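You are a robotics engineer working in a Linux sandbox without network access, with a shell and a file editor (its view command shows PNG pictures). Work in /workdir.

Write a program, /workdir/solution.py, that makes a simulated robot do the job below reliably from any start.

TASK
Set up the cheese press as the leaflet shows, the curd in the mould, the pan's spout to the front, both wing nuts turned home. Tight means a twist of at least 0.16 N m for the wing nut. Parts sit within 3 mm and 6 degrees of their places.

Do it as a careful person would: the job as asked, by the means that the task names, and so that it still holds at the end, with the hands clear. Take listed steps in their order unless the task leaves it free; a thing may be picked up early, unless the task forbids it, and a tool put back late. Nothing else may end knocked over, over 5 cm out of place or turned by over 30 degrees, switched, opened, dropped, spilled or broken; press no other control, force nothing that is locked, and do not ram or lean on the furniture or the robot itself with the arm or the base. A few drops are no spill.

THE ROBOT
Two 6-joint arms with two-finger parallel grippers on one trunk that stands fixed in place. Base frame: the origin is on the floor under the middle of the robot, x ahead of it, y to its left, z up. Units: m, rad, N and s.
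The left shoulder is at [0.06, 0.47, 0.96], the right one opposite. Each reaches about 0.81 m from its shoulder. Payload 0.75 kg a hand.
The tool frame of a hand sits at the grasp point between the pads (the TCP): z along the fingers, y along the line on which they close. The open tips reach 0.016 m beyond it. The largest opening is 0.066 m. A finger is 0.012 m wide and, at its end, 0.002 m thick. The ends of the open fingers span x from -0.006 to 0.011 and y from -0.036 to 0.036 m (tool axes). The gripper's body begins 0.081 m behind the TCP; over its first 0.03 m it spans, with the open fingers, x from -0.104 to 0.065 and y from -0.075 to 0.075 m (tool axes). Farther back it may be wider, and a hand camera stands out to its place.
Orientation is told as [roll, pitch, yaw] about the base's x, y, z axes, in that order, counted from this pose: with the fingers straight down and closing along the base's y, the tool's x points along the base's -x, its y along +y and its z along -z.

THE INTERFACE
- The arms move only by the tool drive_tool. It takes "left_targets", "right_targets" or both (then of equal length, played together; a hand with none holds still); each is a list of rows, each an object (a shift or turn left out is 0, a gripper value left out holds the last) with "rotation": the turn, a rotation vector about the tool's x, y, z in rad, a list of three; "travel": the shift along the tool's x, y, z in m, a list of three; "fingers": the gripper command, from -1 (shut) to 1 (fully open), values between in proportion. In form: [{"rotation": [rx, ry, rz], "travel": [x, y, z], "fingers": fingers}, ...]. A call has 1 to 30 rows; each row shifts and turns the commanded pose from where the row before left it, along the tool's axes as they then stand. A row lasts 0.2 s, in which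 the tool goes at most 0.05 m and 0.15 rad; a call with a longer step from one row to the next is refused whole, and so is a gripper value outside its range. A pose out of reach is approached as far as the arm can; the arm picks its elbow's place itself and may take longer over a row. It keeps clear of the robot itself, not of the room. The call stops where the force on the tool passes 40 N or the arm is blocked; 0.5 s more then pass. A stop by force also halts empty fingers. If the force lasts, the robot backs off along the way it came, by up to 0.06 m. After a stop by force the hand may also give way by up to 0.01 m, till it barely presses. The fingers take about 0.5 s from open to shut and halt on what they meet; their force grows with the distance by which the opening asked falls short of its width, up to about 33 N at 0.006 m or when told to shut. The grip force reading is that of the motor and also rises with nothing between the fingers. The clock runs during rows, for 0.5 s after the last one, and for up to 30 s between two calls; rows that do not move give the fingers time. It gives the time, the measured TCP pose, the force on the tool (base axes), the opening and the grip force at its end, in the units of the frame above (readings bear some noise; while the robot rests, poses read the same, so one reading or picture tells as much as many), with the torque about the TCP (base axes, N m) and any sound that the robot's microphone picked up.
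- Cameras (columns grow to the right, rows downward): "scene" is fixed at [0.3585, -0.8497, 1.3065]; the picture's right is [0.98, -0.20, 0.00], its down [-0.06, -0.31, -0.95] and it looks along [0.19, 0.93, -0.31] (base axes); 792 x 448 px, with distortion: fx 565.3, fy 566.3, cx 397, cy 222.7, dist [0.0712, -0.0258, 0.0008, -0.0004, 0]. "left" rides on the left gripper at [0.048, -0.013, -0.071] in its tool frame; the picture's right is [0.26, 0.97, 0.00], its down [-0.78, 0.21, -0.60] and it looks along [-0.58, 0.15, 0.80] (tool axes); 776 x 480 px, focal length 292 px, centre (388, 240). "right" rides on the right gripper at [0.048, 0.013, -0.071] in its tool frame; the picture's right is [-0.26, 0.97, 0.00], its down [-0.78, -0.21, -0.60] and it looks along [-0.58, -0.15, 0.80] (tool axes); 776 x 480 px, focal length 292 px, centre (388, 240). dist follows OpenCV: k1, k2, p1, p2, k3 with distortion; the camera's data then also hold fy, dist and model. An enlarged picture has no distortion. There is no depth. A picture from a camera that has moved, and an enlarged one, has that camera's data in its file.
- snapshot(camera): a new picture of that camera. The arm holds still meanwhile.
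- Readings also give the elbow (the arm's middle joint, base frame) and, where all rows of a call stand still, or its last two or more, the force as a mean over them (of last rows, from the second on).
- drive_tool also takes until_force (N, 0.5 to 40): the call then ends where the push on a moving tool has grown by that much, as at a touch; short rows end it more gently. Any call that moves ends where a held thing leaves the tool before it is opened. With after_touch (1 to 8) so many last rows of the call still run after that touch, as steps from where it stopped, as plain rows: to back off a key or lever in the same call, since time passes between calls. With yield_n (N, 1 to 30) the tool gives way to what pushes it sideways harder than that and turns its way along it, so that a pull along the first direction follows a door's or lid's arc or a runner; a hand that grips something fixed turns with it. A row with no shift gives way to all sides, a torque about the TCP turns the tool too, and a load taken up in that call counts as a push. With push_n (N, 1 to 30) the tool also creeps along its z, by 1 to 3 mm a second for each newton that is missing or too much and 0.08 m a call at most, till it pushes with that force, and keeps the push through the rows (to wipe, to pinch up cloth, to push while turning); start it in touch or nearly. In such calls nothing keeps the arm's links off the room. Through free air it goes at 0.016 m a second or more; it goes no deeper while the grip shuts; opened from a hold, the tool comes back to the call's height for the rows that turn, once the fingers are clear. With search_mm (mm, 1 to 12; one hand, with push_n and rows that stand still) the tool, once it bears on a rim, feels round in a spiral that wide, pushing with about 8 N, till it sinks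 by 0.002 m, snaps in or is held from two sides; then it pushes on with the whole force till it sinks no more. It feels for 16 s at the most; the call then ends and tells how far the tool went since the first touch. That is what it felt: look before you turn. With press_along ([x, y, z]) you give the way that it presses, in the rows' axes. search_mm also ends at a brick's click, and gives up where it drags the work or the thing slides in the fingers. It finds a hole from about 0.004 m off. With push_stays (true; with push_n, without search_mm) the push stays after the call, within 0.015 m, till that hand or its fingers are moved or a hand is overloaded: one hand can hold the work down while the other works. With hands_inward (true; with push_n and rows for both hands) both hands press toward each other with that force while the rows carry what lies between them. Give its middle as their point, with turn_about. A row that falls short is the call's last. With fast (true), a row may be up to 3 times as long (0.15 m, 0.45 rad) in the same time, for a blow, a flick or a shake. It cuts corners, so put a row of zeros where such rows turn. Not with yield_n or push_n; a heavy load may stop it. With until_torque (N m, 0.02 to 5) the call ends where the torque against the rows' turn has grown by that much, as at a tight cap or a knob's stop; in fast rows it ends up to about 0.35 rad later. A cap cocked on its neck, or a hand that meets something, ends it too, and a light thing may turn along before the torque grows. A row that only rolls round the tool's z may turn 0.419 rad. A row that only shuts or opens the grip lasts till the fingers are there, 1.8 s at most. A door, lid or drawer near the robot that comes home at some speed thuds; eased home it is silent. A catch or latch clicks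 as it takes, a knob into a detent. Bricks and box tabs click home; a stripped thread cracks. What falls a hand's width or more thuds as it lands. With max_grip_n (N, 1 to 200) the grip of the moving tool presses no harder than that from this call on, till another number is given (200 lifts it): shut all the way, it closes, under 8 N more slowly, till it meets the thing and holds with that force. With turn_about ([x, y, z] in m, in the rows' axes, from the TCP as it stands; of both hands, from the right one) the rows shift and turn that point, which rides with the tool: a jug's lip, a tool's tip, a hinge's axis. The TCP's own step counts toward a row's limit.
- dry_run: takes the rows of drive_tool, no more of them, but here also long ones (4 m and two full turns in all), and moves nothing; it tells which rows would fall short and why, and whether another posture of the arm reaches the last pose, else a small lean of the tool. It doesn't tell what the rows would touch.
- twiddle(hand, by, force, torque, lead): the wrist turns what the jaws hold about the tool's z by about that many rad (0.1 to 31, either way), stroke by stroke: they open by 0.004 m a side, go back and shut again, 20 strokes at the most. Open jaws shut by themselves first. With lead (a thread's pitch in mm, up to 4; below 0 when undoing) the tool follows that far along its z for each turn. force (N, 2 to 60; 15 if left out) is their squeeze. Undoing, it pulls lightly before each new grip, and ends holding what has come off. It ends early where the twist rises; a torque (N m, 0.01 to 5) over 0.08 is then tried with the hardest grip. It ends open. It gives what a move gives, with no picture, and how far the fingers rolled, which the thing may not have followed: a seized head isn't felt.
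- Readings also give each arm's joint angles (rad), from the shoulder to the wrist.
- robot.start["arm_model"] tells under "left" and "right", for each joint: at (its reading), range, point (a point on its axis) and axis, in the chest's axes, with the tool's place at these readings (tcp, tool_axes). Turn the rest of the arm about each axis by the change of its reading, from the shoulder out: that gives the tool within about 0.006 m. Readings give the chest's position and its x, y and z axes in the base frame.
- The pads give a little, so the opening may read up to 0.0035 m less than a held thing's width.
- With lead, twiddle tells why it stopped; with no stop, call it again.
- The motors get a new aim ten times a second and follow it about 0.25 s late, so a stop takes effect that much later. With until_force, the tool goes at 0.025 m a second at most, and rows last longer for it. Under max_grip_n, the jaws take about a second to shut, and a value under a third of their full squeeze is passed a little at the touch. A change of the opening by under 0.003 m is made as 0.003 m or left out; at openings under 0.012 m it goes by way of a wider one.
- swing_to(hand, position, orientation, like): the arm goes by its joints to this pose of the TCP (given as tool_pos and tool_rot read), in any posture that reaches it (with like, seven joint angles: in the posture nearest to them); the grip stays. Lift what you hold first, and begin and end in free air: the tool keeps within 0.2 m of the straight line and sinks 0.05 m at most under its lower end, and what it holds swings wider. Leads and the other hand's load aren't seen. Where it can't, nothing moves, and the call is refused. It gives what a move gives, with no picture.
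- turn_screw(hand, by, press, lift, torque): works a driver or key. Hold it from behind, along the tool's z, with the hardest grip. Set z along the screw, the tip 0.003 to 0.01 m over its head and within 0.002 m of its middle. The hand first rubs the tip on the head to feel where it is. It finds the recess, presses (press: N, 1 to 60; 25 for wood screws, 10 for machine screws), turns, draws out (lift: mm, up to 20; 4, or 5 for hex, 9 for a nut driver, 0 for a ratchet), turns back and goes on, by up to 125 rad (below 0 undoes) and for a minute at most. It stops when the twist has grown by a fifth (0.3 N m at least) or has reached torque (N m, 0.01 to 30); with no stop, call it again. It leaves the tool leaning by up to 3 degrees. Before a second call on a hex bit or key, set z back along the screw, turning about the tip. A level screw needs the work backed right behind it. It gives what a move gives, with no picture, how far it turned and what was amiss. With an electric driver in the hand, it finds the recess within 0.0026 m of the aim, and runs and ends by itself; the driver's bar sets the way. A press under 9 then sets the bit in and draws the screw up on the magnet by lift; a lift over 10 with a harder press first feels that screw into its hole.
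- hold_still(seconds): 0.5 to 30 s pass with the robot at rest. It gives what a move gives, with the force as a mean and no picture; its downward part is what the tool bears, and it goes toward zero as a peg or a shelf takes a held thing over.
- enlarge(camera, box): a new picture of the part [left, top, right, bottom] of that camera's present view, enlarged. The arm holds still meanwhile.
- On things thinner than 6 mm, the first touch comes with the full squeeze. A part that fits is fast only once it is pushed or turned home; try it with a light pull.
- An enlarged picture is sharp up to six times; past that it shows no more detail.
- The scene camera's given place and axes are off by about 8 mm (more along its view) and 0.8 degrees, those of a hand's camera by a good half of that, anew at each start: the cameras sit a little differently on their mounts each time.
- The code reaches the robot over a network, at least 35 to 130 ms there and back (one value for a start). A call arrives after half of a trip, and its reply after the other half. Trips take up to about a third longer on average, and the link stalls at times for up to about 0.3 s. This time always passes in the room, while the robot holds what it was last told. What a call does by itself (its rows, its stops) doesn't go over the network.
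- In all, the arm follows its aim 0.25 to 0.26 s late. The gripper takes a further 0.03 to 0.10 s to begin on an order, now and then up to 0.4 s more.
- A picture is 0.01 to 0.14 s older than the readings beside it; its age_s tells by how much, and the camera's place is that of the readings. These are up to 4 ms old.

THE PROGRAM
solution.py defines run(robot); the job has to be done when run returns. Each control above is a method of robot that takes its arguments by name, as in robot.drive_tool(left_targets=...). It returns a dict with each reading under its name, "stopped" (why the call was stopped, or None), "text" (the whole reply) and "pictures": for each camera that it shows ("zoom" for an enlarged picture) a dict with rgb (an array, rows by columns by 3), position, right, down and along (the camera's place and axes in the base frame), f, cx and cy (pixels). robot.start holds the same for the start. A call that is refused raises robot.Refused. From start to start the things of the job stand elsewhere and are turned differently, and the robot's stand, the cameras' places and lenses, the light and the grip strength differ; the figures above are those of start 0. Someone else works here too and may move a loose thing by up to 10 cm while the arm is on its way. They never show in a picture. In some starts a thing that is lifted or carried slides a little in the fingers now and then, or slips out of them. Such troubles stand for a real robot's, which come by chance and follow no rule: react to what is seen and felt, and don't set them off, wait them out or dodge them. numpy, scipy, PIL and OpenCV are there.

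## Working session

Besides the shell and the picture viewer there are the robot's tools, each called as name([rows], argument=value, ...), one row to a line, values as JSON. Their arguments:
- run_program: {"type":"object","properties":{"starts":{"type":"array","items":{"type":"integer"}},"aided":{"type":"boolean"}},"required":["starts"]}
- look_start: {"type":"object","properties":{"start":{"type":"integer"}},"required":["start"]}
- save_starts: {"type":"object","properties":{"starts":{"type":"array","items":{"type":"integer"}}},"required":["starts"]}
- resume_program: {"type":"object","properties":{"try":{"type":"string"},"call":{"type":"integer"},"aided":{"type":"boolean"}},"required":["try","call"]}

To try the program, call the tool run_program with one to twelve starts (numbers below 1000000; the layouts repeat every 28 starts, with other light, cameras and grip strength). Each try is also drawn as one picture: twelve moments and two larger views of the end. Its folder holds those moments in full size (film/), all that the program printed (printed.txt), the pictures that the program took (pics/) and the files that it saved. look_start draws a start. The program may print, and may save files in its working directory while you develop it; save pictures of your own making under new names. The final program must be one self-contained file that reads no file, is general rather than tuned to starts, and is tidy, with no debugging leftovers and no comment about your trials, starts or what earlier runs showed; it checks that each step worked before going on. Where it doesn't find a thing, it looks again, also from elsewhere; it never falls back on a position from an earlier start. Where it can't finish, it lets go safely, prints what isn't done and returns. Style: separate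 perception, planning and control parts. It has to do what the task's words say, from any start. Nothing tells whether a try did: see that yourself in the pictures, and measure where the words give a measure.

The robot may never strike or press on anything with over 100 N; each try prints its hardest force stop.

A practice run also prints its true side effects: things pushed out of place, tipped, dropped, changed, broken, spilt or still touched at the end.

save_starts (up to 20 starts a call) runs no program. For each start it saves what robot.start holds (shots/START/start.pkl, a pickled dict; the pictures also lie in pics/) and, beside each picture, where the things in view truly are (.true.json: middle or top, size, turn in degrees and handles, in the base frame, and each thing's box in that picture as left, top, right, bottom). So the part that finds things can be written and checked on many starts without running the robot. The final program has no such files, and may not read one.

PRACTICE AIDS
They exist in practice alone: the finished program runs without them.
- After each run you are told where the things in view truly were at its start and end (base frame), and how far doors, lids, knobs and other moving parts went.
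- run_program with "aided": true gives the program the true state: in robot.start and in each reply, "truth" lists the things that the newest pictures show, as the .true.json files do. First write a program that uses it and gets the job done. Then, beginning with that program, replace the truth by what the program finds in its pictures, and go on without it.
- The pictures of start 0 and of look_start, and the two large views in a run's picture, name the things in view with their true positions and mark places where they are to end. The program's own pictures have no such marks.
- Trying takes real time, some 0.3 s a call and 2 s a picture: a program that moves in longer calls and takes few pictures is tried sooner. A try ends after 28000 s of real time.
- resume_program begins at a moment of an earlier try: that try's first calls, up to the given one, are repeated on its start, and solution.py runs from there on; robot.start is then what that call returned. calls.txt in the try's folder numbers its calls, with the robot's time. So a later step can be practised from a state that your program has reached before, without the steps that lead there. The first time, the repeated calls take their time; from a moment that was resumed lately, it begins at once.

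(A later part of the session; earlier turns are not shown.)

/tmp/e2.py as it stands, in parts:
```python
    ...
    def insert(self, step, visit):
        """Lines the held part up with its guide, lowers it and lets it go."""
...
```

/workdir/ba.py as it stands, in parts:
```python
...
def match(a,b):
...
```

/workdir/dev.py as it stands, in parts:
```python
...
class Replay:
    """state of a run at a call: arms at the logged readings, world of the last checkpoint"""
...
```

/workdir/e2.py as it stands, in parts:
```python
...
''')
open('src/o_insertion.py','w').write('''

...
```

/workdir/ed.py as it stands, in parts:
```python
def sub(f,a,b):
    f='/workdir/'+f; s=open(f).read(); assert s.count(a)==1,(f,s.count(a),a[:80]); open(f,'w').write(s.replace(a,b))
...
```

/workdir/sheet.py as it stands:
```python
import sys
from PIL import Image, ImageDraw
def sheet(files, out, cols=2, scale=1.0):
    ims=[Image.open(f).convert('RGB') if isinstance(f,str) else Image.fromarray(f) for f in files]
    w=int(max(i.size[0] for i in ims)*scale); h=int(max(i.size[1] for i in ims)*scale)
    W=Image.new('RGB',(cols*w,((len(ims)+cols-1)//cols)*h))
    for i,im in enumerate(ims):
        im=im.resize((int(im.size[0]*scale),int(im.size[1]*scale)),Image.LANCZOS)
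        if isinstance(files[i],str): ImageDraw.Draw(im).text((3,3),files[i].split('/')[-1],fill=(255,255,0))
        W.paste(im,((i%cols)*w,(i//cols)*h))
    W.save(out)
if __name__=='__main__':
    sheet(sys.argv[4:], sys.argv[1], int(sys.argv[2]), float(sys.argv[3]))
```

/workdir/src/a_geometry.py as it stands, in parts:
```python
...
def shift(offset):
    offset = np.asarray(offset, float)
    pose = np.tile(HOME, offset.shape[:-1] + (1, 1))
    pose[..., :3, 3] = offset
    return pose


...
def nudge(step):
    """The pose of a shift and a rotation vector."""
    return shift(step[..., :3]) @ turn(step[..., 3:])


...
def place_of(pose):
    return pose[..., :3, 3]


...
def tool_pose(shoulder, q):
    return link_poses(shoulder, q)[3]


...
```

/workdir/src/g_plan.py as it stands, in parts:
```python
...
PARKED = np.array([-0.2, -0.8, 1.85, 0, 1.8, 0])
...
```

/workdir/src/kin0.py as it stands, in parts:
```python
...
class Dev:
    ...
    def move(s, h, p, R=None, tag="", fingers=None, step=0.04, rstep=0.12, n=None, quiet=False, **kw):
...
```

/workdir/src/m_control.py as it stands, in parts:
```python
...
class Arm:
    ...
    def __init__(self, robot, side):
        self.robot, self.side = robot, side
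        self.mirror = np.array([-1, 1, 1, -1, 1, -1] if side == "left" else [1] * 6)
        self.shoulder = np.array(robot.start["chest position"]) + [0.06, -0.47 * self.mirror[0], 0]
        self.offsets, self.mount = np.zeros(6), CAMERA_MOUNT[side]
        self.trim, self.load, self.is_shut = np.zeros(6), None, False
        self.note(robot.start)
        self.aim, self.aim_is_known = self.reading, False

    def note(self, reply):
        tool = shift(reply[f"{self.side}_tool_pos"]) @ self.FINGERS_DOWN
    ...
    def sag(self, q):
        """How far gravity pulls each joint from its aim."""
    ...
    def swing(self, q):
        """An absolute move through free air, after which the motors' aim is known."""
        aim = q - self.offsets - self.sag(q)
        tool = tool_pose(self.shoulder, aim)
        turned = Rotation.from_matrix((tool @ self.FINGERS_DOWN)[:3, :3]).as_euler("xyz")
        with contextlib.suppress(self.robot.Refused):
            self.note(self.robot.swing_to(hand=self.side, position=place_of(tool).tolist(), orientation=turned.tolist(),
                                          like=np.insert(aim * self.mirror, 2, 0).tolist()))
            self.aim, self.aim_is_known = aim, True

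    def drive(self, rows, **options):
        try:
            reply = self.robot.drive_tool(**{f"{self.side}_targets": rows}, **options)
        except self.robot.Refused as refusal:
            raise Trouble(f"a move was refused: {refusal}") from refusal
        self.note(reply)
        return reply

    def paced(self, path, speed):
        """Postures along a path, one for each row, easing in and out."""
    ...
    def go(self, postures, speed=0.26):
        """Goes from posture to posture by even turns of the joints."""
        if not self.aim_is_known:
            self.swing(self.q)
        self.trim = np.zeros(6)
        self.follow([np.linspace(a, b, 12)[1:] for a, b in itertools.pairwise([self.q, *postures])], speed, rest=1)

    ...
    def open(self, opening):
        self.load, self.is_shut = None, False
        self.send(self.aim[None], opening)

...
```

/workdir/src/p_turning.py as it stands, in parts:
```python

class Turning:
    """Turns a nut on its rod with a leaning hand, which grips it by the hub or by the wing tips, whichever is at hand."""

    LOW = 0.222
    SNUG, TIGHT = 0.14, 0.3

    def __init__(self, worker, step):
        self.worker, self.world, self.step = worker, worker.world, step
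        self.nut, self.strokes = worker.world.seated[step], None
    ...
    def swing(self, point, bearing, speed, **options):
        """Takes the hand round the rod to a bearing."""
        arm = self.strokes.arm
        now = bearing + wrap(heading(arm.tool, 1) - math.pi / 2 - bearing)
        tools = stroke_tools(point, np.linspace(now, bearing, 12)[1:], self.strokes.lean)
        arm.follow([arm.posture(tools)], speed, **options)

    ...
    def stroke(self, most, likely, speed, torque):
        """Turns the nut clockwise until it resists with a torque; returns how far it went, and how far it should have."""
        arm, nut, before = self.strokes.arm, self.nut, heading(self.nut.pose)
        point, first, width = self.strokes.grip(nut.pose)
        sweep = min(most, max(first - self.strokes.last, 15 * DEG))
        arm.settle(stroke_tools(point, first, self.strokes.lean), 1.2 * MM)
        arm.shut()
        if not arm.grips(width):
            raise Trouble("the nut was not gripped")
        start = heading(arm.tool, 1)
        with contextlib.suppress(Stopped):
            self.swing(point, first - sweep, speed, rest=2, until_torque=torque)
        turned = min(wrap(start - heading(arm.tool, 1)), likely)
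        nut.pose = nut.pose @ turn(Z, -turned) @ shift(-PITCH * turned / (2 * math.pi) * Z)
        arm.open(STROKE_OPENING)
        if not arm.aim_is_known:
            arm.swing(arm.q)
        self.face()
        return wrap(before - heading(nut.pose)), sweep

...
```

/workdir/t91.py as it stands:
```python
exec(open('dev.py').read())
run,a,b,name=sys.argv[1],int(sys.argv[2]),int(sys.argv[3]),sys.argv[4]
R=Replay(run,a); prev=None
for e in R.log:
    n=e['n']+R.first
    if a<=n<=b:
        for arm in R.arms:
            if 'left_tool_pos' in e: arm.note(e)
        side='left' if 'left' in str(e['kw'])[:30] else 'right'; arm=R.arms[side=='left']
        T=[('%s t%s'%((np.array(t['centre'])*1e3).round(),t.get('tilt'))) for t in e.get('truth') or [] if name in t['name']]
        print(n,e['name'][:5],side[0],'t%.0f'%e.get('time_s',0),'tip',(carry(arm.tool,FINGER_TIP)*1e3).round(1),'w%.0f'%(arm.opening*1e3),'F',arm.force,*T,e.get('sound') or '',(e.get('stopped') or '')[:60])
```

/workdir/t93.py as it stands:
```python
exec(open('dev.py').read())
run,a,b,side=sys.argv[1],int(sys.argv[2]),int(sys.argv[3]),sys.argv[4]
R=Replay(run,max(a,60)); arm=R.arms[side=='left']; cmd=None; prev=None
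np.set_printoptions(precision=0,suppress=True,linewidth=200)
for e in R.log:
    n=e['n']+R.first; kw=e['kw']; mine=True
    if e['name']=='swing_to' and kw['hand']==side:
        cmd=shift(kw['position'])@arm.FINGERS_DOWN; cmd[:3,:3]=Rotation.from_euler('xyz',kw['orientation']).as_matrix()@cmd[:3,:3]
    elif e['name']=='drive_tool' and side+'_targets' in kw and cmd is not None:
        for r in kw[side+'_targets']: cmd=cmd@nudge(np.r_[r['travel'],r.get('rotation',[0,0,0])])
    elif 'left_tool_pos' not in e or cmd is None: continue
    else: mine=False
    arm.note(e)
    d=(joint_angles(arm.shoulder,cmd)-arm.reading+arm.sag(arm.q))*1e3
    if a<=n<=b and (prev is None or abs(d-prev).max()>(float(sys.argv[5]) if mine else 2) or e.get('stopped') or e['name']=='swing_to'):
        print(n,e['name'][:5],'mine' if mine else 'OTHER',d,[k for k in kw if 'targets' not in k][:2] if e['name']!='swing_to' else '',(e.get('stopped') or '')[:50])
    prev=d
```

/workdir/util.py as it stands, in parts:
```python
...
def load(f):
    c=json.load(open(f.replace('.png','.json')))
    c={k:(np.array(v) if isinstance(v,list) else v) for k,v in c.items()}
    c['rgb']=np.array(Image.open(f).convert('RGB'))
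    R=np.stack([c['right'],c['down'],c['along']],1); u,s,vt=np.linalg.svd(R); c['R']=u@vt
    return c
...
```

```bash
cd /workdir && python3 t93.py 034_start16 540 572 right -1; python3 - <<'EOF'
import pickle,re,collections,glob
lg=pickle.load(open('/workdir/runs/034_start16/log.pkl','rb'))
for e in lg:
    if 556<=e['n']<=569 and e['name']=='drive_tool':
        x=[l for l in e['text'].split('\n') if not re.match(r'(left_|right_|chest|time_s|(left|right) joints allow)',l)]
        print(e['n'], len(e['kw'].get('right_targets',[])), e['right_joint angles'], x)
C=collections.Counter()
for f in glob.glob('/workdir/runs/034_*/log.pkl'):
    for e in pickle.load(open(f,'rb')):
        if e['name'] in('drive_tool','swing_to'):
            for l in e['text'].split('\n'):
                if not re.match(r'(left_|right_|chest|time_s|(left|right) joints allow)',l): C[re.sub(r'[-\d.]+','#',l)[:200]]+=1
for k,v in C.most_common(30): print(v,k)
EOF
```

```text
540 drive mine [ 3. 13. -5. -4.  1.  4.] [] 
541 drive mine [-4.  8.  2.  1. -4. -1.] [] 
543 drive mine [  2. -23.  27.  -5. -13.  10.] [] 
545 drive mine [-5.  9. -2.  2.  3.  3.] [] 
547 drive mine [-0.  5.  6. -8. -1.  7.] [] 
548 drive mine [ -1. -18.  13.  -2.   5.   1.] [] 
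550 drive mine [-5.  2. 13.  2. -1. -8.] [] 
552 drive mine [ -8.   6.  12.  11.  -2. -12.] [] 
554 drive mine [-5.  6. 12.  2. -3. -5.] [] 
555 drive mine [ -7. -12.  14.   4.  -2.  -7.] [] 
556 drive mine [ -0. -13.  11. -11.   1.  11.] [] 
557 drive mine [ -1. -13.  11.  -7.   1.  10.] ['max_grip_n'] 
558 drive mine [  1. -19.  -1.  -2.   1.   1.] [] 
560 drive mine [ 2. 13.  6.  1.  3. -1.] ['fast'] 
562 drive mine [  4.   5.  25.  -5. -12.   9.] [] 
563 drive mine [  3. -23.  16.  -1.  -3.   6.] [] 
564 drive mine [ -1. -18.  10.   3.  -3.   4.] [] 
565 drive mine [-4.  7. 22.  5. -8.  4.] [] 
566 drive mine [-4.  8. 19.  5. -6.  5.] [] 
567 drive mine [ 1.  2. 14.  5. -5.  4.] [] 
569 drive mine [-26. -16.  20.   9.   0. -28.] [] 
570 drive OTHER [-11. -13.  16.  -3.  -0. -10.] ['fast'] 
556 2 [0.613, -0.148, 0.0, 2.238, 0.08, 0.517, -0.202] []
557 1 [0.613, -0.148, 0.0, 2.238, 0.075, 0.518, -0.199] []
558 5 [0.614, -0.188, 0.0, 2.171, 0.054, 0.632, -0.173] []
560 13 [1.103, 0.574, 0.0, 1.103, -0.522, 1.648, 1.969] []
562 5 [1.103, 0.599, 0.0, 1.141, -0.525, 1.602, 1.998] []
563 2 [1.105, 0.593, 0.0, 1.154, -0.529, 1.59, 2.005] []
564 2 [1.105, 0.588, 0.0, 1.161, -0.527, 1.597, 2.007] []
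565 5 [1.105, 0.595, 0.0, 1.162, -0.527, 1.578, 2.014] []
566 1 [1.105, 0.595, 0.0, 1.164, -0.527, 1.578, 2.014] []
567 6 [1.147, 0.62, 0.0, 0.99, -0.527, 1.724, 1.981] []
569 19 [-0.161, -0.784, 0.0, 1.841, -0.044, 1.792, 0.021] []
33 stops so far: #, the hardest at # N
18 stopped in row # (left hand): the torque grew by the amount asked; the commanded pose is now the measured one
4 the right tool went since the first touch: [#, #, #]
4 stopped in row # (right hand): it sank and bears again, or is held from two sides; the commanded pose is now the measured one
4 stopped in row # (right hand): the torque grew by the amount asked; the commanded pose is now the measured one
3 the left tool went since the first touch: [#, #, #]
2 stopped in row # (left hand): it sank and bears again, or is held from two sides; the commanded pose is now the measured one
2 stopped in row # (left hand): the held thing left the tool; the commanded pose is now the measured one
2 stopped in row # (right hand): the held thing left the tool; the commanded pose is now the measured one
1 stopped in row # (left hand): the force on the tool passed its limit at # N (the readings are from after the stop); the commanded pose is now the measured one
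```

```bash
cd /workdir && cat > t94.py <<'EOF'
exec(open('dev.py').read())
np.set_printoptions(precision=0,suppress=True,linewidth=200)
for run in sys.argv[1:]:
  R=Replay(run,100)
  for side in ('right','left'):
    arm=R.arms[side=='left']; cmd=None; out=[]; was=False
    for e in R.log:
        n=e['n']+R.first; kw=e['kw']
        if e['name']=='swing_to' and kw['hand']==side:
            cmd=shift(kw['position'])@arm.FINGERS_DOWN; cmd[:3,:3]=Rotation.from_euler('xyz',kw['orientation']).as_matrix()@cmd[:3,:3]; out.append('S%d'%n)
        elif e['name']=='drive_tool' and side+'_targets' in kw and cmd is not None:
            for r in kw[side+'_targets']: cmd=cmd@nudge(np.r_[r['travel'],r.get('rotation',[0,0,0])])
            arm.note(e)
            if e['stopped']: cmd=tool_pose(arm.shoulder,arm.reading)
            p=abs(arm.q-PARKED*arm.mirror).max()<.1
            if p and not was:
                T=tool_pose(arm.shoulder,arm.reading-arm.sag(arm.q)); out.append('%d:%s'%(n,' '.join('%d'%v for v in (place_of(cmd)-place_of(T))*1e3)))
            was=p
    print(run,side,' | '.join(out))
EOF
python3 t94.py 034_start16 034_start17 034_start12
```

```text
034_start16 right S1 | 19:-1 0 -1 | 337:0 -1 -1 | 364:-2 -1 -1 | 491:-2 -1 -1 | 569:-4 -1 -4 | 777:-3 -3 -6 | 811:-5 -3 -7 | 845:-5 -3 -6 | 880:-7 -3 -5
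034_start16 left S2 | 36:0 -1 -1 | 308:0 0 0 | 341:0 0 0 | 386:1 0 1 | S435 | 440:-1 -1 -2 | 518:0 -1 -1 | S759 | 764:0 0 -3 | S792 | 797:0 0 -1 | S826 | 831:-2 0 -1 | S861 | 866:-2 0 -1
034_start17 right S1 | 19:-1 0 -1 | 58:-2 1 -1 | 127:-3 1 -1 | 171:-2 0 -2 | 201:-2 0 -1 | 272:-2 -1 -1 | 358:-3 -1 -1 | S404 | S693 | S701 | 716:-2 0 0 | 912:-3 0 0
034_start17 left S2 | 36:0 0 -1 | 71:-1 0 0 | 167:-1 0 0 | 198:-2 0 0 | 256:0 0 0 | 301:-1 0 0 | S876 | 881:-2 0 -2
034_start12 right S1 | 66:-2 1 -1 | 97:-1 0 -2 | 117:-2 1 -1 | 139:-2 1 -1 | 223:-3 2 -1 | 264:-4 1 -2 | 280:-3 2 -1 | 334:-4 1 -2 | 451:-5 2 -2 | S771 | 799:-1 0 -1 | 1005:-3 0 -1
034_start12 left S2 | 36:0 0 -1 | 77:-1 0 -2 | 107:-2 -1 -1 | 128:-1 -1 -2 | S152 | 204:-1 0 -2 | 261:-2 0 -1 | 277:-1 0 -2 | 331:-4 0 -2 | 365:-4 0 -3 | S963 | 968:-1 0 -2
```

```bash
cd /workdir && python3 - <<'EOF'
import pickle,glob,collections
t0=None
for f in sorted(glob.glob('/workdir/runs/034_*/log.pkl')):
    lg=pickle.load(open(f,'rb')); t0=t0 or lg[0]['wall']
    C=collections.Counter(); N=collections.Counter()
    for e in lg: C[e['name']]+=e['real']; N[e['name']]+=1
    wall=lg[-1]['wall']-lg[0]['wall']; sim=[e['time_s'] for e in lg if 'time_s' in e][-1]
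    rows=sum(len(e['kw'].get('left_targets',e['kw'].get('right_targets',[]))) for e in lg)
    print(f.split('/')[-2],'begin %.0f wall %.0f sim %.0f rows %d outside %.0f'%(lg[0]['wall']-t0,wall,sim,rows,wall-sum(C.values())),{k:'%d:%.0f'%(N[k],v) for k,v in C.items()})
EOF
python3 lg.py 034_start13 -b | tail -42 | cut -c1-150
```

```text
034_start12 begin 0 wall 4655 sim 1804 rows 4919 outside 659 {'swing_to': '5:5', 'drive_tool': '747:3599', 'snapshot': '32:61', 'enlarge': '221:331'}
034_start13 begin 0 wall 1878 sim 674 rows 1844 outside 624 {'swing_to': '5:10', 'drive_tool': '268:1017', 'snapshot': '38:69', 'enlarge': '93:158'}
034_start14 begin 117 wall 1780 sim 695 rows 1817 outside 577 {'swing_to': '2:3', 'drive_tool': '261:986', 'snapshot': '24:44', 'enlarge': '101:170'}
034_start15 begin -2 wall 1894 sim 753 rows 2266 outside 642 {'swing_to': '2:3', 'drive_tool': '250:968', 'snapshot': '92:162', 'enlarge': '67:118'}
034_start16 begin 58 wall 3629 sim 1499 rows 3958 outside 694 {'swing_to': '7:13', 'drive_tool': '642:2551', 'snapshot': '32:57', 'enlarge': '199:315'}
034_start17 begin 49 wall 4187 sim 1610 rows 4530 outside 599 {'swing_to': '6:9', 'drive_tool': '679:3203', 'snapshot': '36:68', 'enlarge': '191:307'}
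034_start18 begin 47 wall 4529 sim 1767 rows 4621 outside 635 {'swing_to': '5:6', 'drive_tool': '748:3500', 'snapshot': '28:52', 'enlarge': '209:336'}
034_start19 begin 57 wall 2744 sim 1261 rows 3671 outside 700 {'swing_to': '2:5', 'drive_tool': '474:1646', 'snapshot': '88:140', 'enlarge': '161:253'}
034_start20 begin -1 wall 4699 sim 1767 rows 4587 outside 737 {'swing_to': '9:14', 'drive_tool': '703:3552', 'snapshot': '22:44', 'enlarge': '225:352'}
034_start21 begin 111 wall 4930 sim 1888 rows 5076 outside 622 {'swing_to': '11:16', 'drive_tool': '799:3872', 'snapshot': '40:65', 'enlarge': '233:356'}
#141 t245 r967 run left mould off [-4.9 249.3 1.9]
#150 t258 r996 HOVER [0.4 0 ] TRUE (0 1) z50 t0 y-28
#154 t264 r1008 check_seat left mould off [0 0 0]
#155 t264 r1009 fit step3:curd
#164 t279 r1038 run left curd off [-20.5 380.7 0.4]
#174 t294 r1079 HOVER [0.3 0.2] TRUE (0 1) z116 t1 y57
#180 t302 r1097 check_seat left curd off [0 0 0]
#181 t302 r1099 centre_curd 
#183 t306 r1107 slide mould[432 153 989] t0 [0 -1 0] y0 [0 -0 -0]
#199 t333 r1160 slide mould[433 152 989] t0 [-1 -0 0] y0 [0 -0 -0]
#215 t360 r1209 slide mould[433 152 989] t0 [-0 -1 0] y0 [0 -0 -0]
#227 t379 r1243 fit step4:follower
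#237 t392 r1267 run left follower off [-17.5 523.5 -56 ]
#246 t409 r1308 HOVER [-0 -0] TRUE (1 1) z115 t0 y34
#252 t416 r1327 check_seat left follower off [0 0 0]
#253 t416 r1328 fit step5:pusher
#265 t431 r1355 run left pusher off [-51.5 -356.6 -61.3]
#277 t445 r1391 HOVER [0 0.1] TRUE (2 0) z124 t0 y-4
#283 t451 r1405 check_seat left pusher off [0 0 0]
#284 t451 r1407 align step5:pusher
#287 t456 r1416 fit step6:bar
#297 t474 r1450 hand_over <right lean -40 az -69 at [370 -60 1055] c0.1 AIR> <left lean -39 az -250 at [370 -60 1055] c0.2 AIR>
#314 t502 r1508 run left bar off [-67 -211.2 14.2]
#324 t521 r1555 HOVER [-0.7 -0.3] TRUE (0 -1) z235 t1 y-1
#328 t530 r1581 FEEL 6s [-1.3 0.1 -9.6]
#336 t545 r1626 run left bar off [-79.3 138.4 103.8]
#344 t558 r1660 HOVER [-0 -0.2] TRUE (0 -2) z237 t0 y0
#350 t571 r1695 !! run Stopped the left arm was stopped: stopped in row 4 (left hand): the force on the tool passed its limit at 40 N (the reading
#350 t571 r1695 fit step6:bar
#350 t571 r1695 run left bar off [-1.4 0.9 24.1]
#354 t576 r1711 !! run Stopped the left arm was stopped: stopped in row 1 (left hand): the held thing left the tool; the commanded pose is now the
#355 t577 r1712 find_again bar[361 202 1136] t15
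#363 t596 r1746 look_round 
#403 t667 r1873 fit146 bar v2 sup 0.51 d [0.23 1.65 -6.13] [1.6 -21.6 0.4]
#403 t667 r1873 fit step6:bar
#403 t667 r1875 !! plan_transfer NoWay no way to bring the bar to its place
#403 t667 r1875 fit step6:bar
#403 t667 r1877 !! plan_transfer NoWay no way to bring the bar to its place
#403 t667 r1877 fit step6:bar
#403 t667 r1878 !! plan_transfer NoWay no way to bring the bar to its place
#403 t667 r1878 withdraw 
#404 t674 r1886 end
```

```bash
cd /workdir && python3 lg.py 034_start13 297 354 -a | cut -c1-130; python3 t91.py 034_start13 322 351 "pressure bar" | grep -v enlar | cut -c1-150; for s in 12 16 17 18 19 20 21; do echo == $s; python3 lg.py 034_start$s -a | awk '/step6/{p=1} /step7/{p=0} p' | grep -E "l bar|g bar|HOVER|FEEL|check_seat|run |take" | awk '/run /{q=1} q' | cut -c1-90 | tr '\n' ';'; echo; done
```

```text
  f105 l bar .89 0.2 0.1 0.3 | -1 -0 -0
  f106 l bar .89 0.2 0.1 0.3 | -1 -0 -1
#297 t474 r1450 plan_transfer -> [<right lean -40 az -69 at [370 -60 1055] c0.1 AIR> <left lean -39 az -250 at [370 -60 1055] c0.2
#297 t474 r1450 hand_over <right lean -40 az -69 at [370 -60 1055] c0.1 AIR> <left lean -39 az -250 at [370 -60 1055] c0.2 AIR>
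  f107 l bar .85 0.0 0.1 -0.1 | -0 0 -0
  f108 l bar .85 0.0 0.1 -0.1 | -0 0 -0
#299 t478 r1460 take bar[369 -59 1061] t0 <left lean -39 az -250 at [370 -60 1055] c0.2 AIR>
  f109 t bar .86 -0.4 0.4 1.3 | -1 1 -0
  f110 t bar .82 -0.2 -0.4 0.2 | -0 1 0
#308 t492 r1488 settle 4 [0.12 0.21 -0.03]
#309 t493 r1490 shut -> 35.5 F [-0.8 1.1 1.6]
  f111 l bar .84 0.9 -0.2 0.1 | 1 -0 1
  f112 l bar .84 0.9 -0.2 0.1 | 1 -0 1
#314 t502 r1508 plan_transfer -> [<left lean -40 az -263 at [434 152 1086] c0.3 FINAL>] 0s
#314 t502 r1508 run left bar off [-67 -211.2 14.2]
  f113 l bar .76 0.1 -0.1 -0.3 | 0 0 0
  f114 l bar .83 0.1 -0.1 -0.4 | 0 1 0
  f115 l bar .89 0.1 -0.1 -0.2 | 0 0 0
  f116 l bar .87 -0.0 -0.0 -0.1 | -0 0 -0
  f117 s press .56 0.1 -0.4 0.1 | -0 0 -0
#323 t521 r1553 settle 4 [-0.37 -0.04 -0.53]
  f118 l bar .78 -0.1 0.0 0.3 | -0 -1 0
  f119 l bar .78 -0.2 0.1 0.6 | -0 -1 -0
  f120 s press .56 0.1 0.0 0.1 | -0 0 -0
#324 t521 r1555 HOVER [-0.7 -0.3] TRUE (0 -1) z235 t1 y-1
  f121 l bar .67 -2.5 0.0 2.6 | -0 -7 -0
  f122 l bar .83 -2.4 -0.0 2.2 | -0 -6 -0
#328 t530 r1581 FEEL 6s [-1.3 0.1 -9.6]
  f123 l bar .84 -0.1 -0.1 0.1 | 0 -0 -0
  f124 l bar .84 -0.1 -0.1 0.1 | 0 -0 -0
  f125 l bar .84 -0.7 -0.4 0.3 | 1 -2 -0
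  f126 l bar .84 -0.6 -0.3 0.3 | 0 -1 -0
  f127 l bar .82 -0.9 -0.2 0.6 | 0 -2 -1
  f128 l bar .82 -0.2 0.2 0.3 | -0 -0 -0
  f129 l bar .88 -0.9 -0.3 0.6 | 0 -2 -1
  f130 l bar .88 -0.1 -0.0 -0.0 | -0 0 -0
  f131 s press .54 0.9 0.5 -0.4 | -0 0 1
#336 t545 r1626 plan_transfer -> [<left lean -48 az -264 at [434 152 1086] c0.5 FINAL>] 0s
#336 t545 r1626 run left bar off [-79.3 138.4 103.8]
  f132 l bar .89 -0.9 -0.3 0.6 | 0 -2 -1
  f133 l bar .88 -0.0 0.0 0.1 | -0 -0 -0
  f134 l bar .81 -1.1 -0.2 0.7 | 0 -2 -1
  f135 l bar .81 -0.1 0.0 0.1 | 0 -0 0
  f136 s press .55 -0.0 -0.1 -0.3 | -0 0 -0
#343 t558 r1657 settle 3 [0.11 -0.37 -1.16]
  f137 l bar .86 -1.0 -0.3 0.5 | 0 -2 -0
  f138 l bar .86 0.1 -0.1 -0.2 | 0 0 0
  f139 s press .55 0.1 -0.1 -0.1 | -0 0 0
#344 t558 r1660 HOVER [-0 -0.2] TRUE (0 -2) z237 t0 y0
  f140 l bar .84 -1.0 -0.3 0.5 | 0 -2 -0
  f141 l bar .84 -0.0 0.0 0.0 | -0 -0 -0
  f142 l bar .87 -1.5 -0.0 -0.2 | -0 -6 -0
  f143 l bar .87 -0.5 0.3 -0.7 | -1 -4 0
#350 t571 r1695 !! run Stopped the left arm was stopped: stopped in row 4 (left hand): the force on the tool passed its limit at 4
#350 t571 r1695 fit step6:bar
#350 t571 r1695 plan_transfer -> [<left lean -52 az -263 at [435 152 1091] c0.4 FINAL>] 0s
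#350 t571 r1695 run left bar off [-1.4 0.9 24.1]
  f144 l bar .36 -2.0 -0.0 1.7 | 0 1 -0
  f145 l bar .83 -4.3 -0.3 8.4 | 1 7 1
#354 t576 r1711 !! run Stopped the left arm was stopped: stopped in row 1 (left hand): the held thing left the tool; the commanded
322 drive l t520 tip [ 430.1  178.7 1160.5] w36 F [-7.2  3.5 -6.6] [ 426.  151. 1161.] t1  
323 drive l t521 tip [ 430.2  177.9 1161.6] w36 F [-7.2  3.8 -5.9] [ 426.  150. 1162.] t1  
325 drive l t524 tip [ 430.5  178.  1151.5] w36 F [10.5 -4.6  6.4] [ 427.  150. 1150.] t6  
327 drive l t530 tip [ 429.7  177.9 1141.9] w36 F [-2.1  0.5 -1.2] [ 426.  151. 1140.] t6  stopped in row 3 (left hand): it sank and bears again, or i
328 swing l t530 tip [ 429.3  178.  1142. ] w36 F [-5.2  0.  -5.5] [ 426.  151. 1140.] t6  
330 drive l t534 tip [ 431.   178.5 1100.4] w36 F [3.1 1.9 4.2] [ 427.  151. 1101.] t2  
332 drive l t538 tip [ 431.9  177.  1179.5] w36 F [-7.9  1.9 -7.4] [ 428.  150. 1180.] t2  
333 drive l t541 tip [ 354.2  226.1 1197.8] w36 F [ 8.6 -4.3  4.6] [ 350.  200. 1189.] t21  
335 drive l t545 tip [ 351.3  316.4 1179. ] w36 F [-2.1 -0.5 -0.6] [ 348.  289. 1180.] t1  
338 drive l t551 tip [ 352.1  225.3 1199.6] w36 F [-5.1  2.5 -7.3] [ 348.  199. 1191.] t21  
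340 drive l t554 tip [ 431.5  177.5 1172.3] w36 F [ 1.  -0.3  1.5] [ 428.  150. 1173.] t0  
341 drive l t556 tip [ 431.9  177.5 1159.6] w36 F [ 9.7 -3.4  4.3] [ 428.  150. 1160.] t1  
342 drive l t556 tip [ 430.8  177.5 1160.8] w36 F [11.1 -3.9  2.9] [ 427.  150. 1162.] t0  
343 drive l t558 tip [ 430.6  177.5 1161.2] w36 F [ 1.7 -2.3 -4.3] [ 427.  150. 1162.] t0  
345 drive l t561 tip [ 430.3  177.8 1147. ] w36 F [ 9.8 -2.7  3.3] [ 427.  151. 1148.] t1  
347 drive l t565 tip [ 430.4  178.1 1098.5] w36 F [0.2 0.9 4.1] [ 427.  152. 1099.] t4  
349 drive l t569 tip [ 432.5  181.4 1164. ] w36 F [ -9.9   4.5 -21.6] [ 429.  156. 1157.] t16  
350 drive l t571 tip [ 412.9  182.3 1139.1] w36 F [  0.8   0.4 -12.2] [ 409.  157. 1131.] t18  stopped in row 4 (left hand): the force on the tool pas
351 swing l t572 tip [ 415.5  186.6 1130.6] w36 F [  0.5  -0.9 -11.6] [ 411.  161. 1123.] t18  
== 12
#419 t694 r1816 run right bar off [161.2 -426.3 -113.8];  f138 l bar .86 -0.0 0.1 0.1 | -0 -0 -0;  f139 l bar .86 -0.0 0.1 0.1 | -0 -0 -0;  f140 l bar .86 -1.3 -0.3 1.4 | 1 -3 -0;  f141 l bar .86 -1.3 -0.4 1.4 | 1 -3 0;  f143 l bar .82 -1.4 -0.2 1.5 | 0 -3 -0;  f144 l bar .83 -0.1 0.1 0.1 | -0 -0 -0;  f146 l bar .82 -1.4 -0.2 1.5 | 0 -3 -0;  f147 l bar .81 -0.0 0.0 0.0 | -0 0 -0;#430 t714 r1865 HOVER [0.2 0.2] TRUE (1 2) z238 t1 y1;  f149 l bar .78 -3.8 -0.5 3.5 | 1 -9 -1;  f150 l bar .84 -2.4 -0.2 1.7 | 0 -6 -0;#433 t720 r1885 run right bar off [-0.4 -0.4 74 ];  f151 l bar .84 -0.0 -0.1 0.1 | 0 -0 0;  f152 l bar .84 -0.0 -0.1 0.1 | 1 -0 1;  f153 l bar .85 -0.1 -0.1 0.1 | 1 -0 1;  f154 l bar .85 -0.1 -0.0 0.0 | 0 0 0;  f156 l bar .84 -0.0 -0.1 0.0 | 0 0 0;  f157 l bar .84 0.1 0.1 -0.1 | -0 0 -0;#443 t736 r1923 HOVER [0.4 -0.5] TRUE (2 0) z237 t0 y0;  f159 l bar .86 -0.1 -0.0 0.0 | 0 -0 0;  f160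 l bar .86 -0.1 0.0 0.0 | -0 -0 -0;  f161 l bar .83 -0.1 -0.1 0.1 | 0 -0 0;  f162 l bar .83 -0.0 -0.0 0.1 | 0 -0 0;#449 t746 r1951 check_seat right bar off [0 0 0];
== 16
#366 t588 r1604 run left bar off [-19.3 -254.5 89.8];  f126 l bar .47 2.9 -0.4 1.2 | 0 2 1;  f127 l bar .79 3.0 -0.2 1.4 | 0 3 0;  f128 l bar .72 -0.0 0.0 -0.0 | -0 -0 -0;  f129 l bar .72 -0.0 0.0 -0.0 | -0 -0 -0;  f131 l bar .76 -0.1 0.1 0.0 | -0 -0 -0;  f132 l bar .76 -0.0 0.0 0.1 | 0 -0 -0;  f134 l bar .77 -0.1 0.1 0.1 | 0 -0 -0;  f135 l bar .76 -0.1 0.0 0.1 | -0 0 -0;#378 t612 r1658 HOVER [0.4 -0.4] TRUE (1 0) z237 t0 y0;  f137 l bar .78 -0.0 0.1 0.0 | -0 -0 -0;  f138 l bar .78 0.0 0.0 -0.0 | -0 -0 -0;  f139 l bar .77 0.0 0.0 -0.1 | -0 -0 0;  f140 l bar .77 0.1 -0.0 -0.2 | 0 0 0;#384 t624 r1684 check_seat left bar off [0 0 0];
== 17
#340 t532 r1477 run right bar off [67.4 -329.2 -112.9];  f110 l bar .85 -0.0 0.0 0.1 | -0 -0 -0;  f111 l bar .85 -0.0 0.0 0.1 | -0 -0 -0;  f112 l bar .88 -0.0 -0.1 0.1 | 0 -0 0;  f113 l bar .88 0.0 -0.1 0.0 | 0 -0 0;  f115 l bar .82 0.0 -0.0 0.1 | -0 -0 -0;  f116 l bar .82 0.0 0.1 0.1 | -0 -0 -0;#350 t547 r1511 HOVER [0.1 0.1] TRUE (0 0) z239 t0 y0;  f117 l bar .81 0.0 -0.0 0.1 | -0 -0 -0;  f118 l bar .81 0.0 0.0 -0.0 | -0 -0 -0;  f119 l bar .79 0.0 0.0 0.1 | -0 -0 -0;  f120 l bar .80 -0.0 0.0 -0.1 | -0 0 -0;#356 t557 r1534 check_seat right bar off [0 0 0];
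== 18
#347 t557 r1513 run left bar off [-66 -164.1 16.6];  f112 l bar .86 0.3 -0.2 -0.4 | 1 0 0;  f113 l bar .87 0.3 -0.2 -0.4 | 1 0 1;  f114 l bar .87 0.1 -0.1 -0.2 | 0 0 0;  f115 l bar .87 -0.1 0.1 0.2 | -1 -0 -0;  f117 l bar .84 0.3 -0.2 -0.2 | 1 0 1;  f118 l bar .85 0.2 -0.1 0.0 | 1 0 1;  f120 l bar .84 0.3 -0.2 -0.2 | 1 0 1;  f121 l bar .85 0.0 -0.1 -0.0 | 0 0 0;#361 t581 r1569 HOVER [0.2 0.1] TRUE (0 -1) z239 t1 y0;  f123 l bar .84 0.2 -0.1 -0.2 | 1 0 0;  f124 l bar .84 -0.0 -0.0 0.0 | 0 -0 0;  f125 l bar .83 0.1 -0.1 -0.3 | 0 0 0;  f126 l bar .83 -0.1 0.1 -0.1 | -0 0 -0;#367 t591 r1594 check_seat left bar off [0 0 0];
== 19
#378 t564 r1582 run left bar off [-68.4 -261.7 14.6];  f137 l bar .82 0.1 -0.0 0.1 | 0 -0 0;  f138 l bar .82 0.1 -0.0 0.1 | 0 -0 0;  f139 l bar .82 0.0 0.1 0.1 | 0 -0 0;  f140 l bar .82 -0.0 0.1 0.1 | -0 -0 0;  f142 l bar .89 -0.1 0.1 0.1 | 0 -0 -0;  f143 l bar .89 -0.1 -0.0 -0.0 | -0 0 -0;  f145 l bar .87 -0.1 0.0 0.1 | 0 -0 0;  f146 l bar .87 -0.0 -0.0 -0.0 | 0 -0 0;#391 t586 r1633 HOVER [0.3 0 ] TRUE (0 0) z239 t0 y0;  f148 l bar .89 -0.1 0.0 0.1 | 0 -0 0;  f149 l bar .89 -0.0 -0.0 -0.0 | 0 -0 0;  f150 l bar .89 -0.1 0.0 0.1 | 0 -0 0;  f151 l bar .89 0.0 -0.0 0.0 | 0 -0 0;#397 t597 r1655 check_seat left bar off [0 0 0];
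== 20
#317 t512 r1569 run left bar off [-44 -175.4 -119.1];  f122 l bar .78 -2.3 0.1 2.6 | -1 -4 -1;  f123 l bar .78 -2.3 0.2 2.7 | -1 -4 -1;  f124 l bar .81 -2.3 0.0 2.4 | -0 -4 -0;  f125 l bar .81 -0.0 -0.1 -0.2 | -0 0 -0;  f127 l bar .71 -2.3 -0.0 2.6 | -0 -4 -0;  f128 l bar .71 -0.0 -0.0 0.3 | 0 -0 0;#327 t531 r1615 HOVER [0.4 -0.4] TRUE (1 -1) z239 t0 y1;  f130 l bar .72 -2.3 -0.0 2.5 | -0 -4 -0;  f131 l bar .72 -0.0 0.1 0.1 | -0 -0 -0;  f132 l bar .77 -2.3 -0.0 2.3 | -0 -4 -0;  f133 l bar .77 0.0 -0.0 -0.2 | 0 0 0;#333 t542 r1643 check_seat left bar off [0 0 0];
== 21
#294 t453 r1355 run left bar off [-24.9 -257.3 98.9];  f111 l bar .84 -0.4 -0.1 0.5 | 0 -0 0;  f112 l bar .84 -0.4 -0.1 0.5 | 0 -0 0;  f113 l bar .83 -0.4 -0.1 0.5 | 0 -0 0;  f114 l bar .83 -0.0 -0.0 -0.1 | 0 -0 0;  f116 l bar .83 -0.4 -0.1 0.6 | 0 -0 -0;  f117 l bar .83 -0.0 0.0 0.1 | 0 0 -0;#305 t474 r1402 HOVER [0.8 -0 ] TRUE (2 0) z238 t0 y0;  f119 l bar .82 -0.4 -0.1 0.5 | 0 -0 -0;  f120 l bar .82 0.0 -0.0 -0.1 | 0 0 0;  f121 l bar .77 -0.3 -0.1 0.3 | 0 0 0;  f122 l bar .77 0.1 -0.0 -0.1 | 0 0 0;#311 t485 r1429 check_seat left bar off [0 0 0];
```

```bash
cd /workdir && cat ed.py && grep -n "aim_is_known" src/*.py && cat > /tmp/e1.py <<'EOF'
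import sys; sys.path.insert(0,'/workdir')
from ed import *
f='src/m_control.py'
sub(f,'''        self.aim, self.aim_is_known = self.reading, False

    def note(self, reply):''','''        self.forget_aim()

    def forget_aim(self):
        """The motors' aim is tracked from step to step; it is trusted for some calls after an absolute move."""
        self.aim, self.trusted_calls = self.reading, 0

    def note(self, reply):''')
sub(f,'''            self.aim, self.aim_is_known = aim, True
''','''            self.aim, self.trusted_calls = aim, 30

    def anchor(self):
        if self.trusted_calls <= 0:
            self.swing(self.q)
''')
sub(f,'''        self.note(reply)
        return reply
''','''        self.note(reply)
        self.trusted_calls -= 1
        return reply
''')
sub(f,'''                self.aim, self.aim_is_known = self.reading, False
                raise''','''                self.forget_aim()
                raise''')
sub(f,'''        if not self.aim_is_known:
            self.swing(self.q)
        self.trim''','''        self.anchor()
        self.trim''')
sub(f,'''        self.aim, self.aim_is_known = self.reading, False
        self.swing(self.q)
''','''        self.forget_aim()
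        self.anchor()
''')
sub('src/o_insertion.py' if 'class Turning' in open('src/o_insertion.py').read() else 'src/p_turning.py','''        if not arm.aim_is_known:
            arm.swing(arm.q)
''','''        arm.anchor()
''')
EOF
python3 /tmp/e1.py; grep -n "aim_is_known" src/*.py exp/harness.txt dev.py; python3 - <<'EOF'
import pickle,glob,numpy as np
for f in sorted(glob.glob('/workdir/runs/034_*/log.pkl')):
    lg=pickle.load(open(f,'rb')); last=None; out=[]
    for e in lg:
        if e['name']=='swing_to' and e['n']>3:
            s=e['kw']['hand']; out.append('%.1fs %s'%(e['time_s']-last['time_s'],((np.array(e[s+'_tool_pos'])-last[s+'_tool_pos'])*1e3).round().astype(int)))
        if 'time_s' in e: last=e
    print(*out)
EOF
```

```text
def sub(f,a,b):
    f='/workdir/'+f; s=open(f).read(); assert s.count(a)==1,(f,s.count(a),a[:80]); open(f,'w').write(s.replace(a,b))
def between(f,a,b,new):
    """replace from a up to (not including) b; b None = end of file"""
    f='/workdir/'+f; s=open(f).read(); assert s.count(a)==1,(f,s.count(a),a); i=s.index(a); j=len(s) if b is None else s.index(b,i+1); open(f,'w').write(s[:i]+new+s[j:])
src/m_control.py:25:        self.aim, self.aim_is_known = self.reading, False
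src/m_control.py:70:            self.aim, self.aim_is_known = aim, True
src/m_control.py:114:                self.aim, self.aim_is_known = self.reading, False
src/m_control.py:127:        if not self.aim_is_known:
src/m_control.py:154:        self.aim, self.aim_is_known = self.reading, False
src/p_turning.py:70:        if not arm.aim_is_known:
0.8s [0 0 0] 0.7s [ 0  0 -1] 0.8s [0 0 0]
0.8s [0 0 0] 1.3s [ 3  4 -8] 1.2s [0 0 0]


0.8s [0 0 0] 0.8s [0 0 0] 0.8s [0 0 0] 0.8s [0 1 0] 0.8s [0 0 0]
0.7s [0 0 0] 0.8s [0 0 0] 0.8s [0 0 0] 0.7s [0 0 0]
0.9s [0 0 0] 0.8s [0 0 0] 0.9s [0 0 0]

0.8s [0 0 0] 0.8s [0 0 0] 0.8s [0 0 0] 0.8s [0 0 0] 0.8s [0 0 0] 0.9s [0 0 0] 0.8s [0 0 0]
0.8s [0 0 0] 0.7s [0 0 0] 0.8s [0 0 0] 0.8s [0 0 0] 0.8s [-1  0  0] 0.8s [0 0 0] 0.7s [0 0 0] 0.8s [0 0 0] 0.7s [0 0 0]
```

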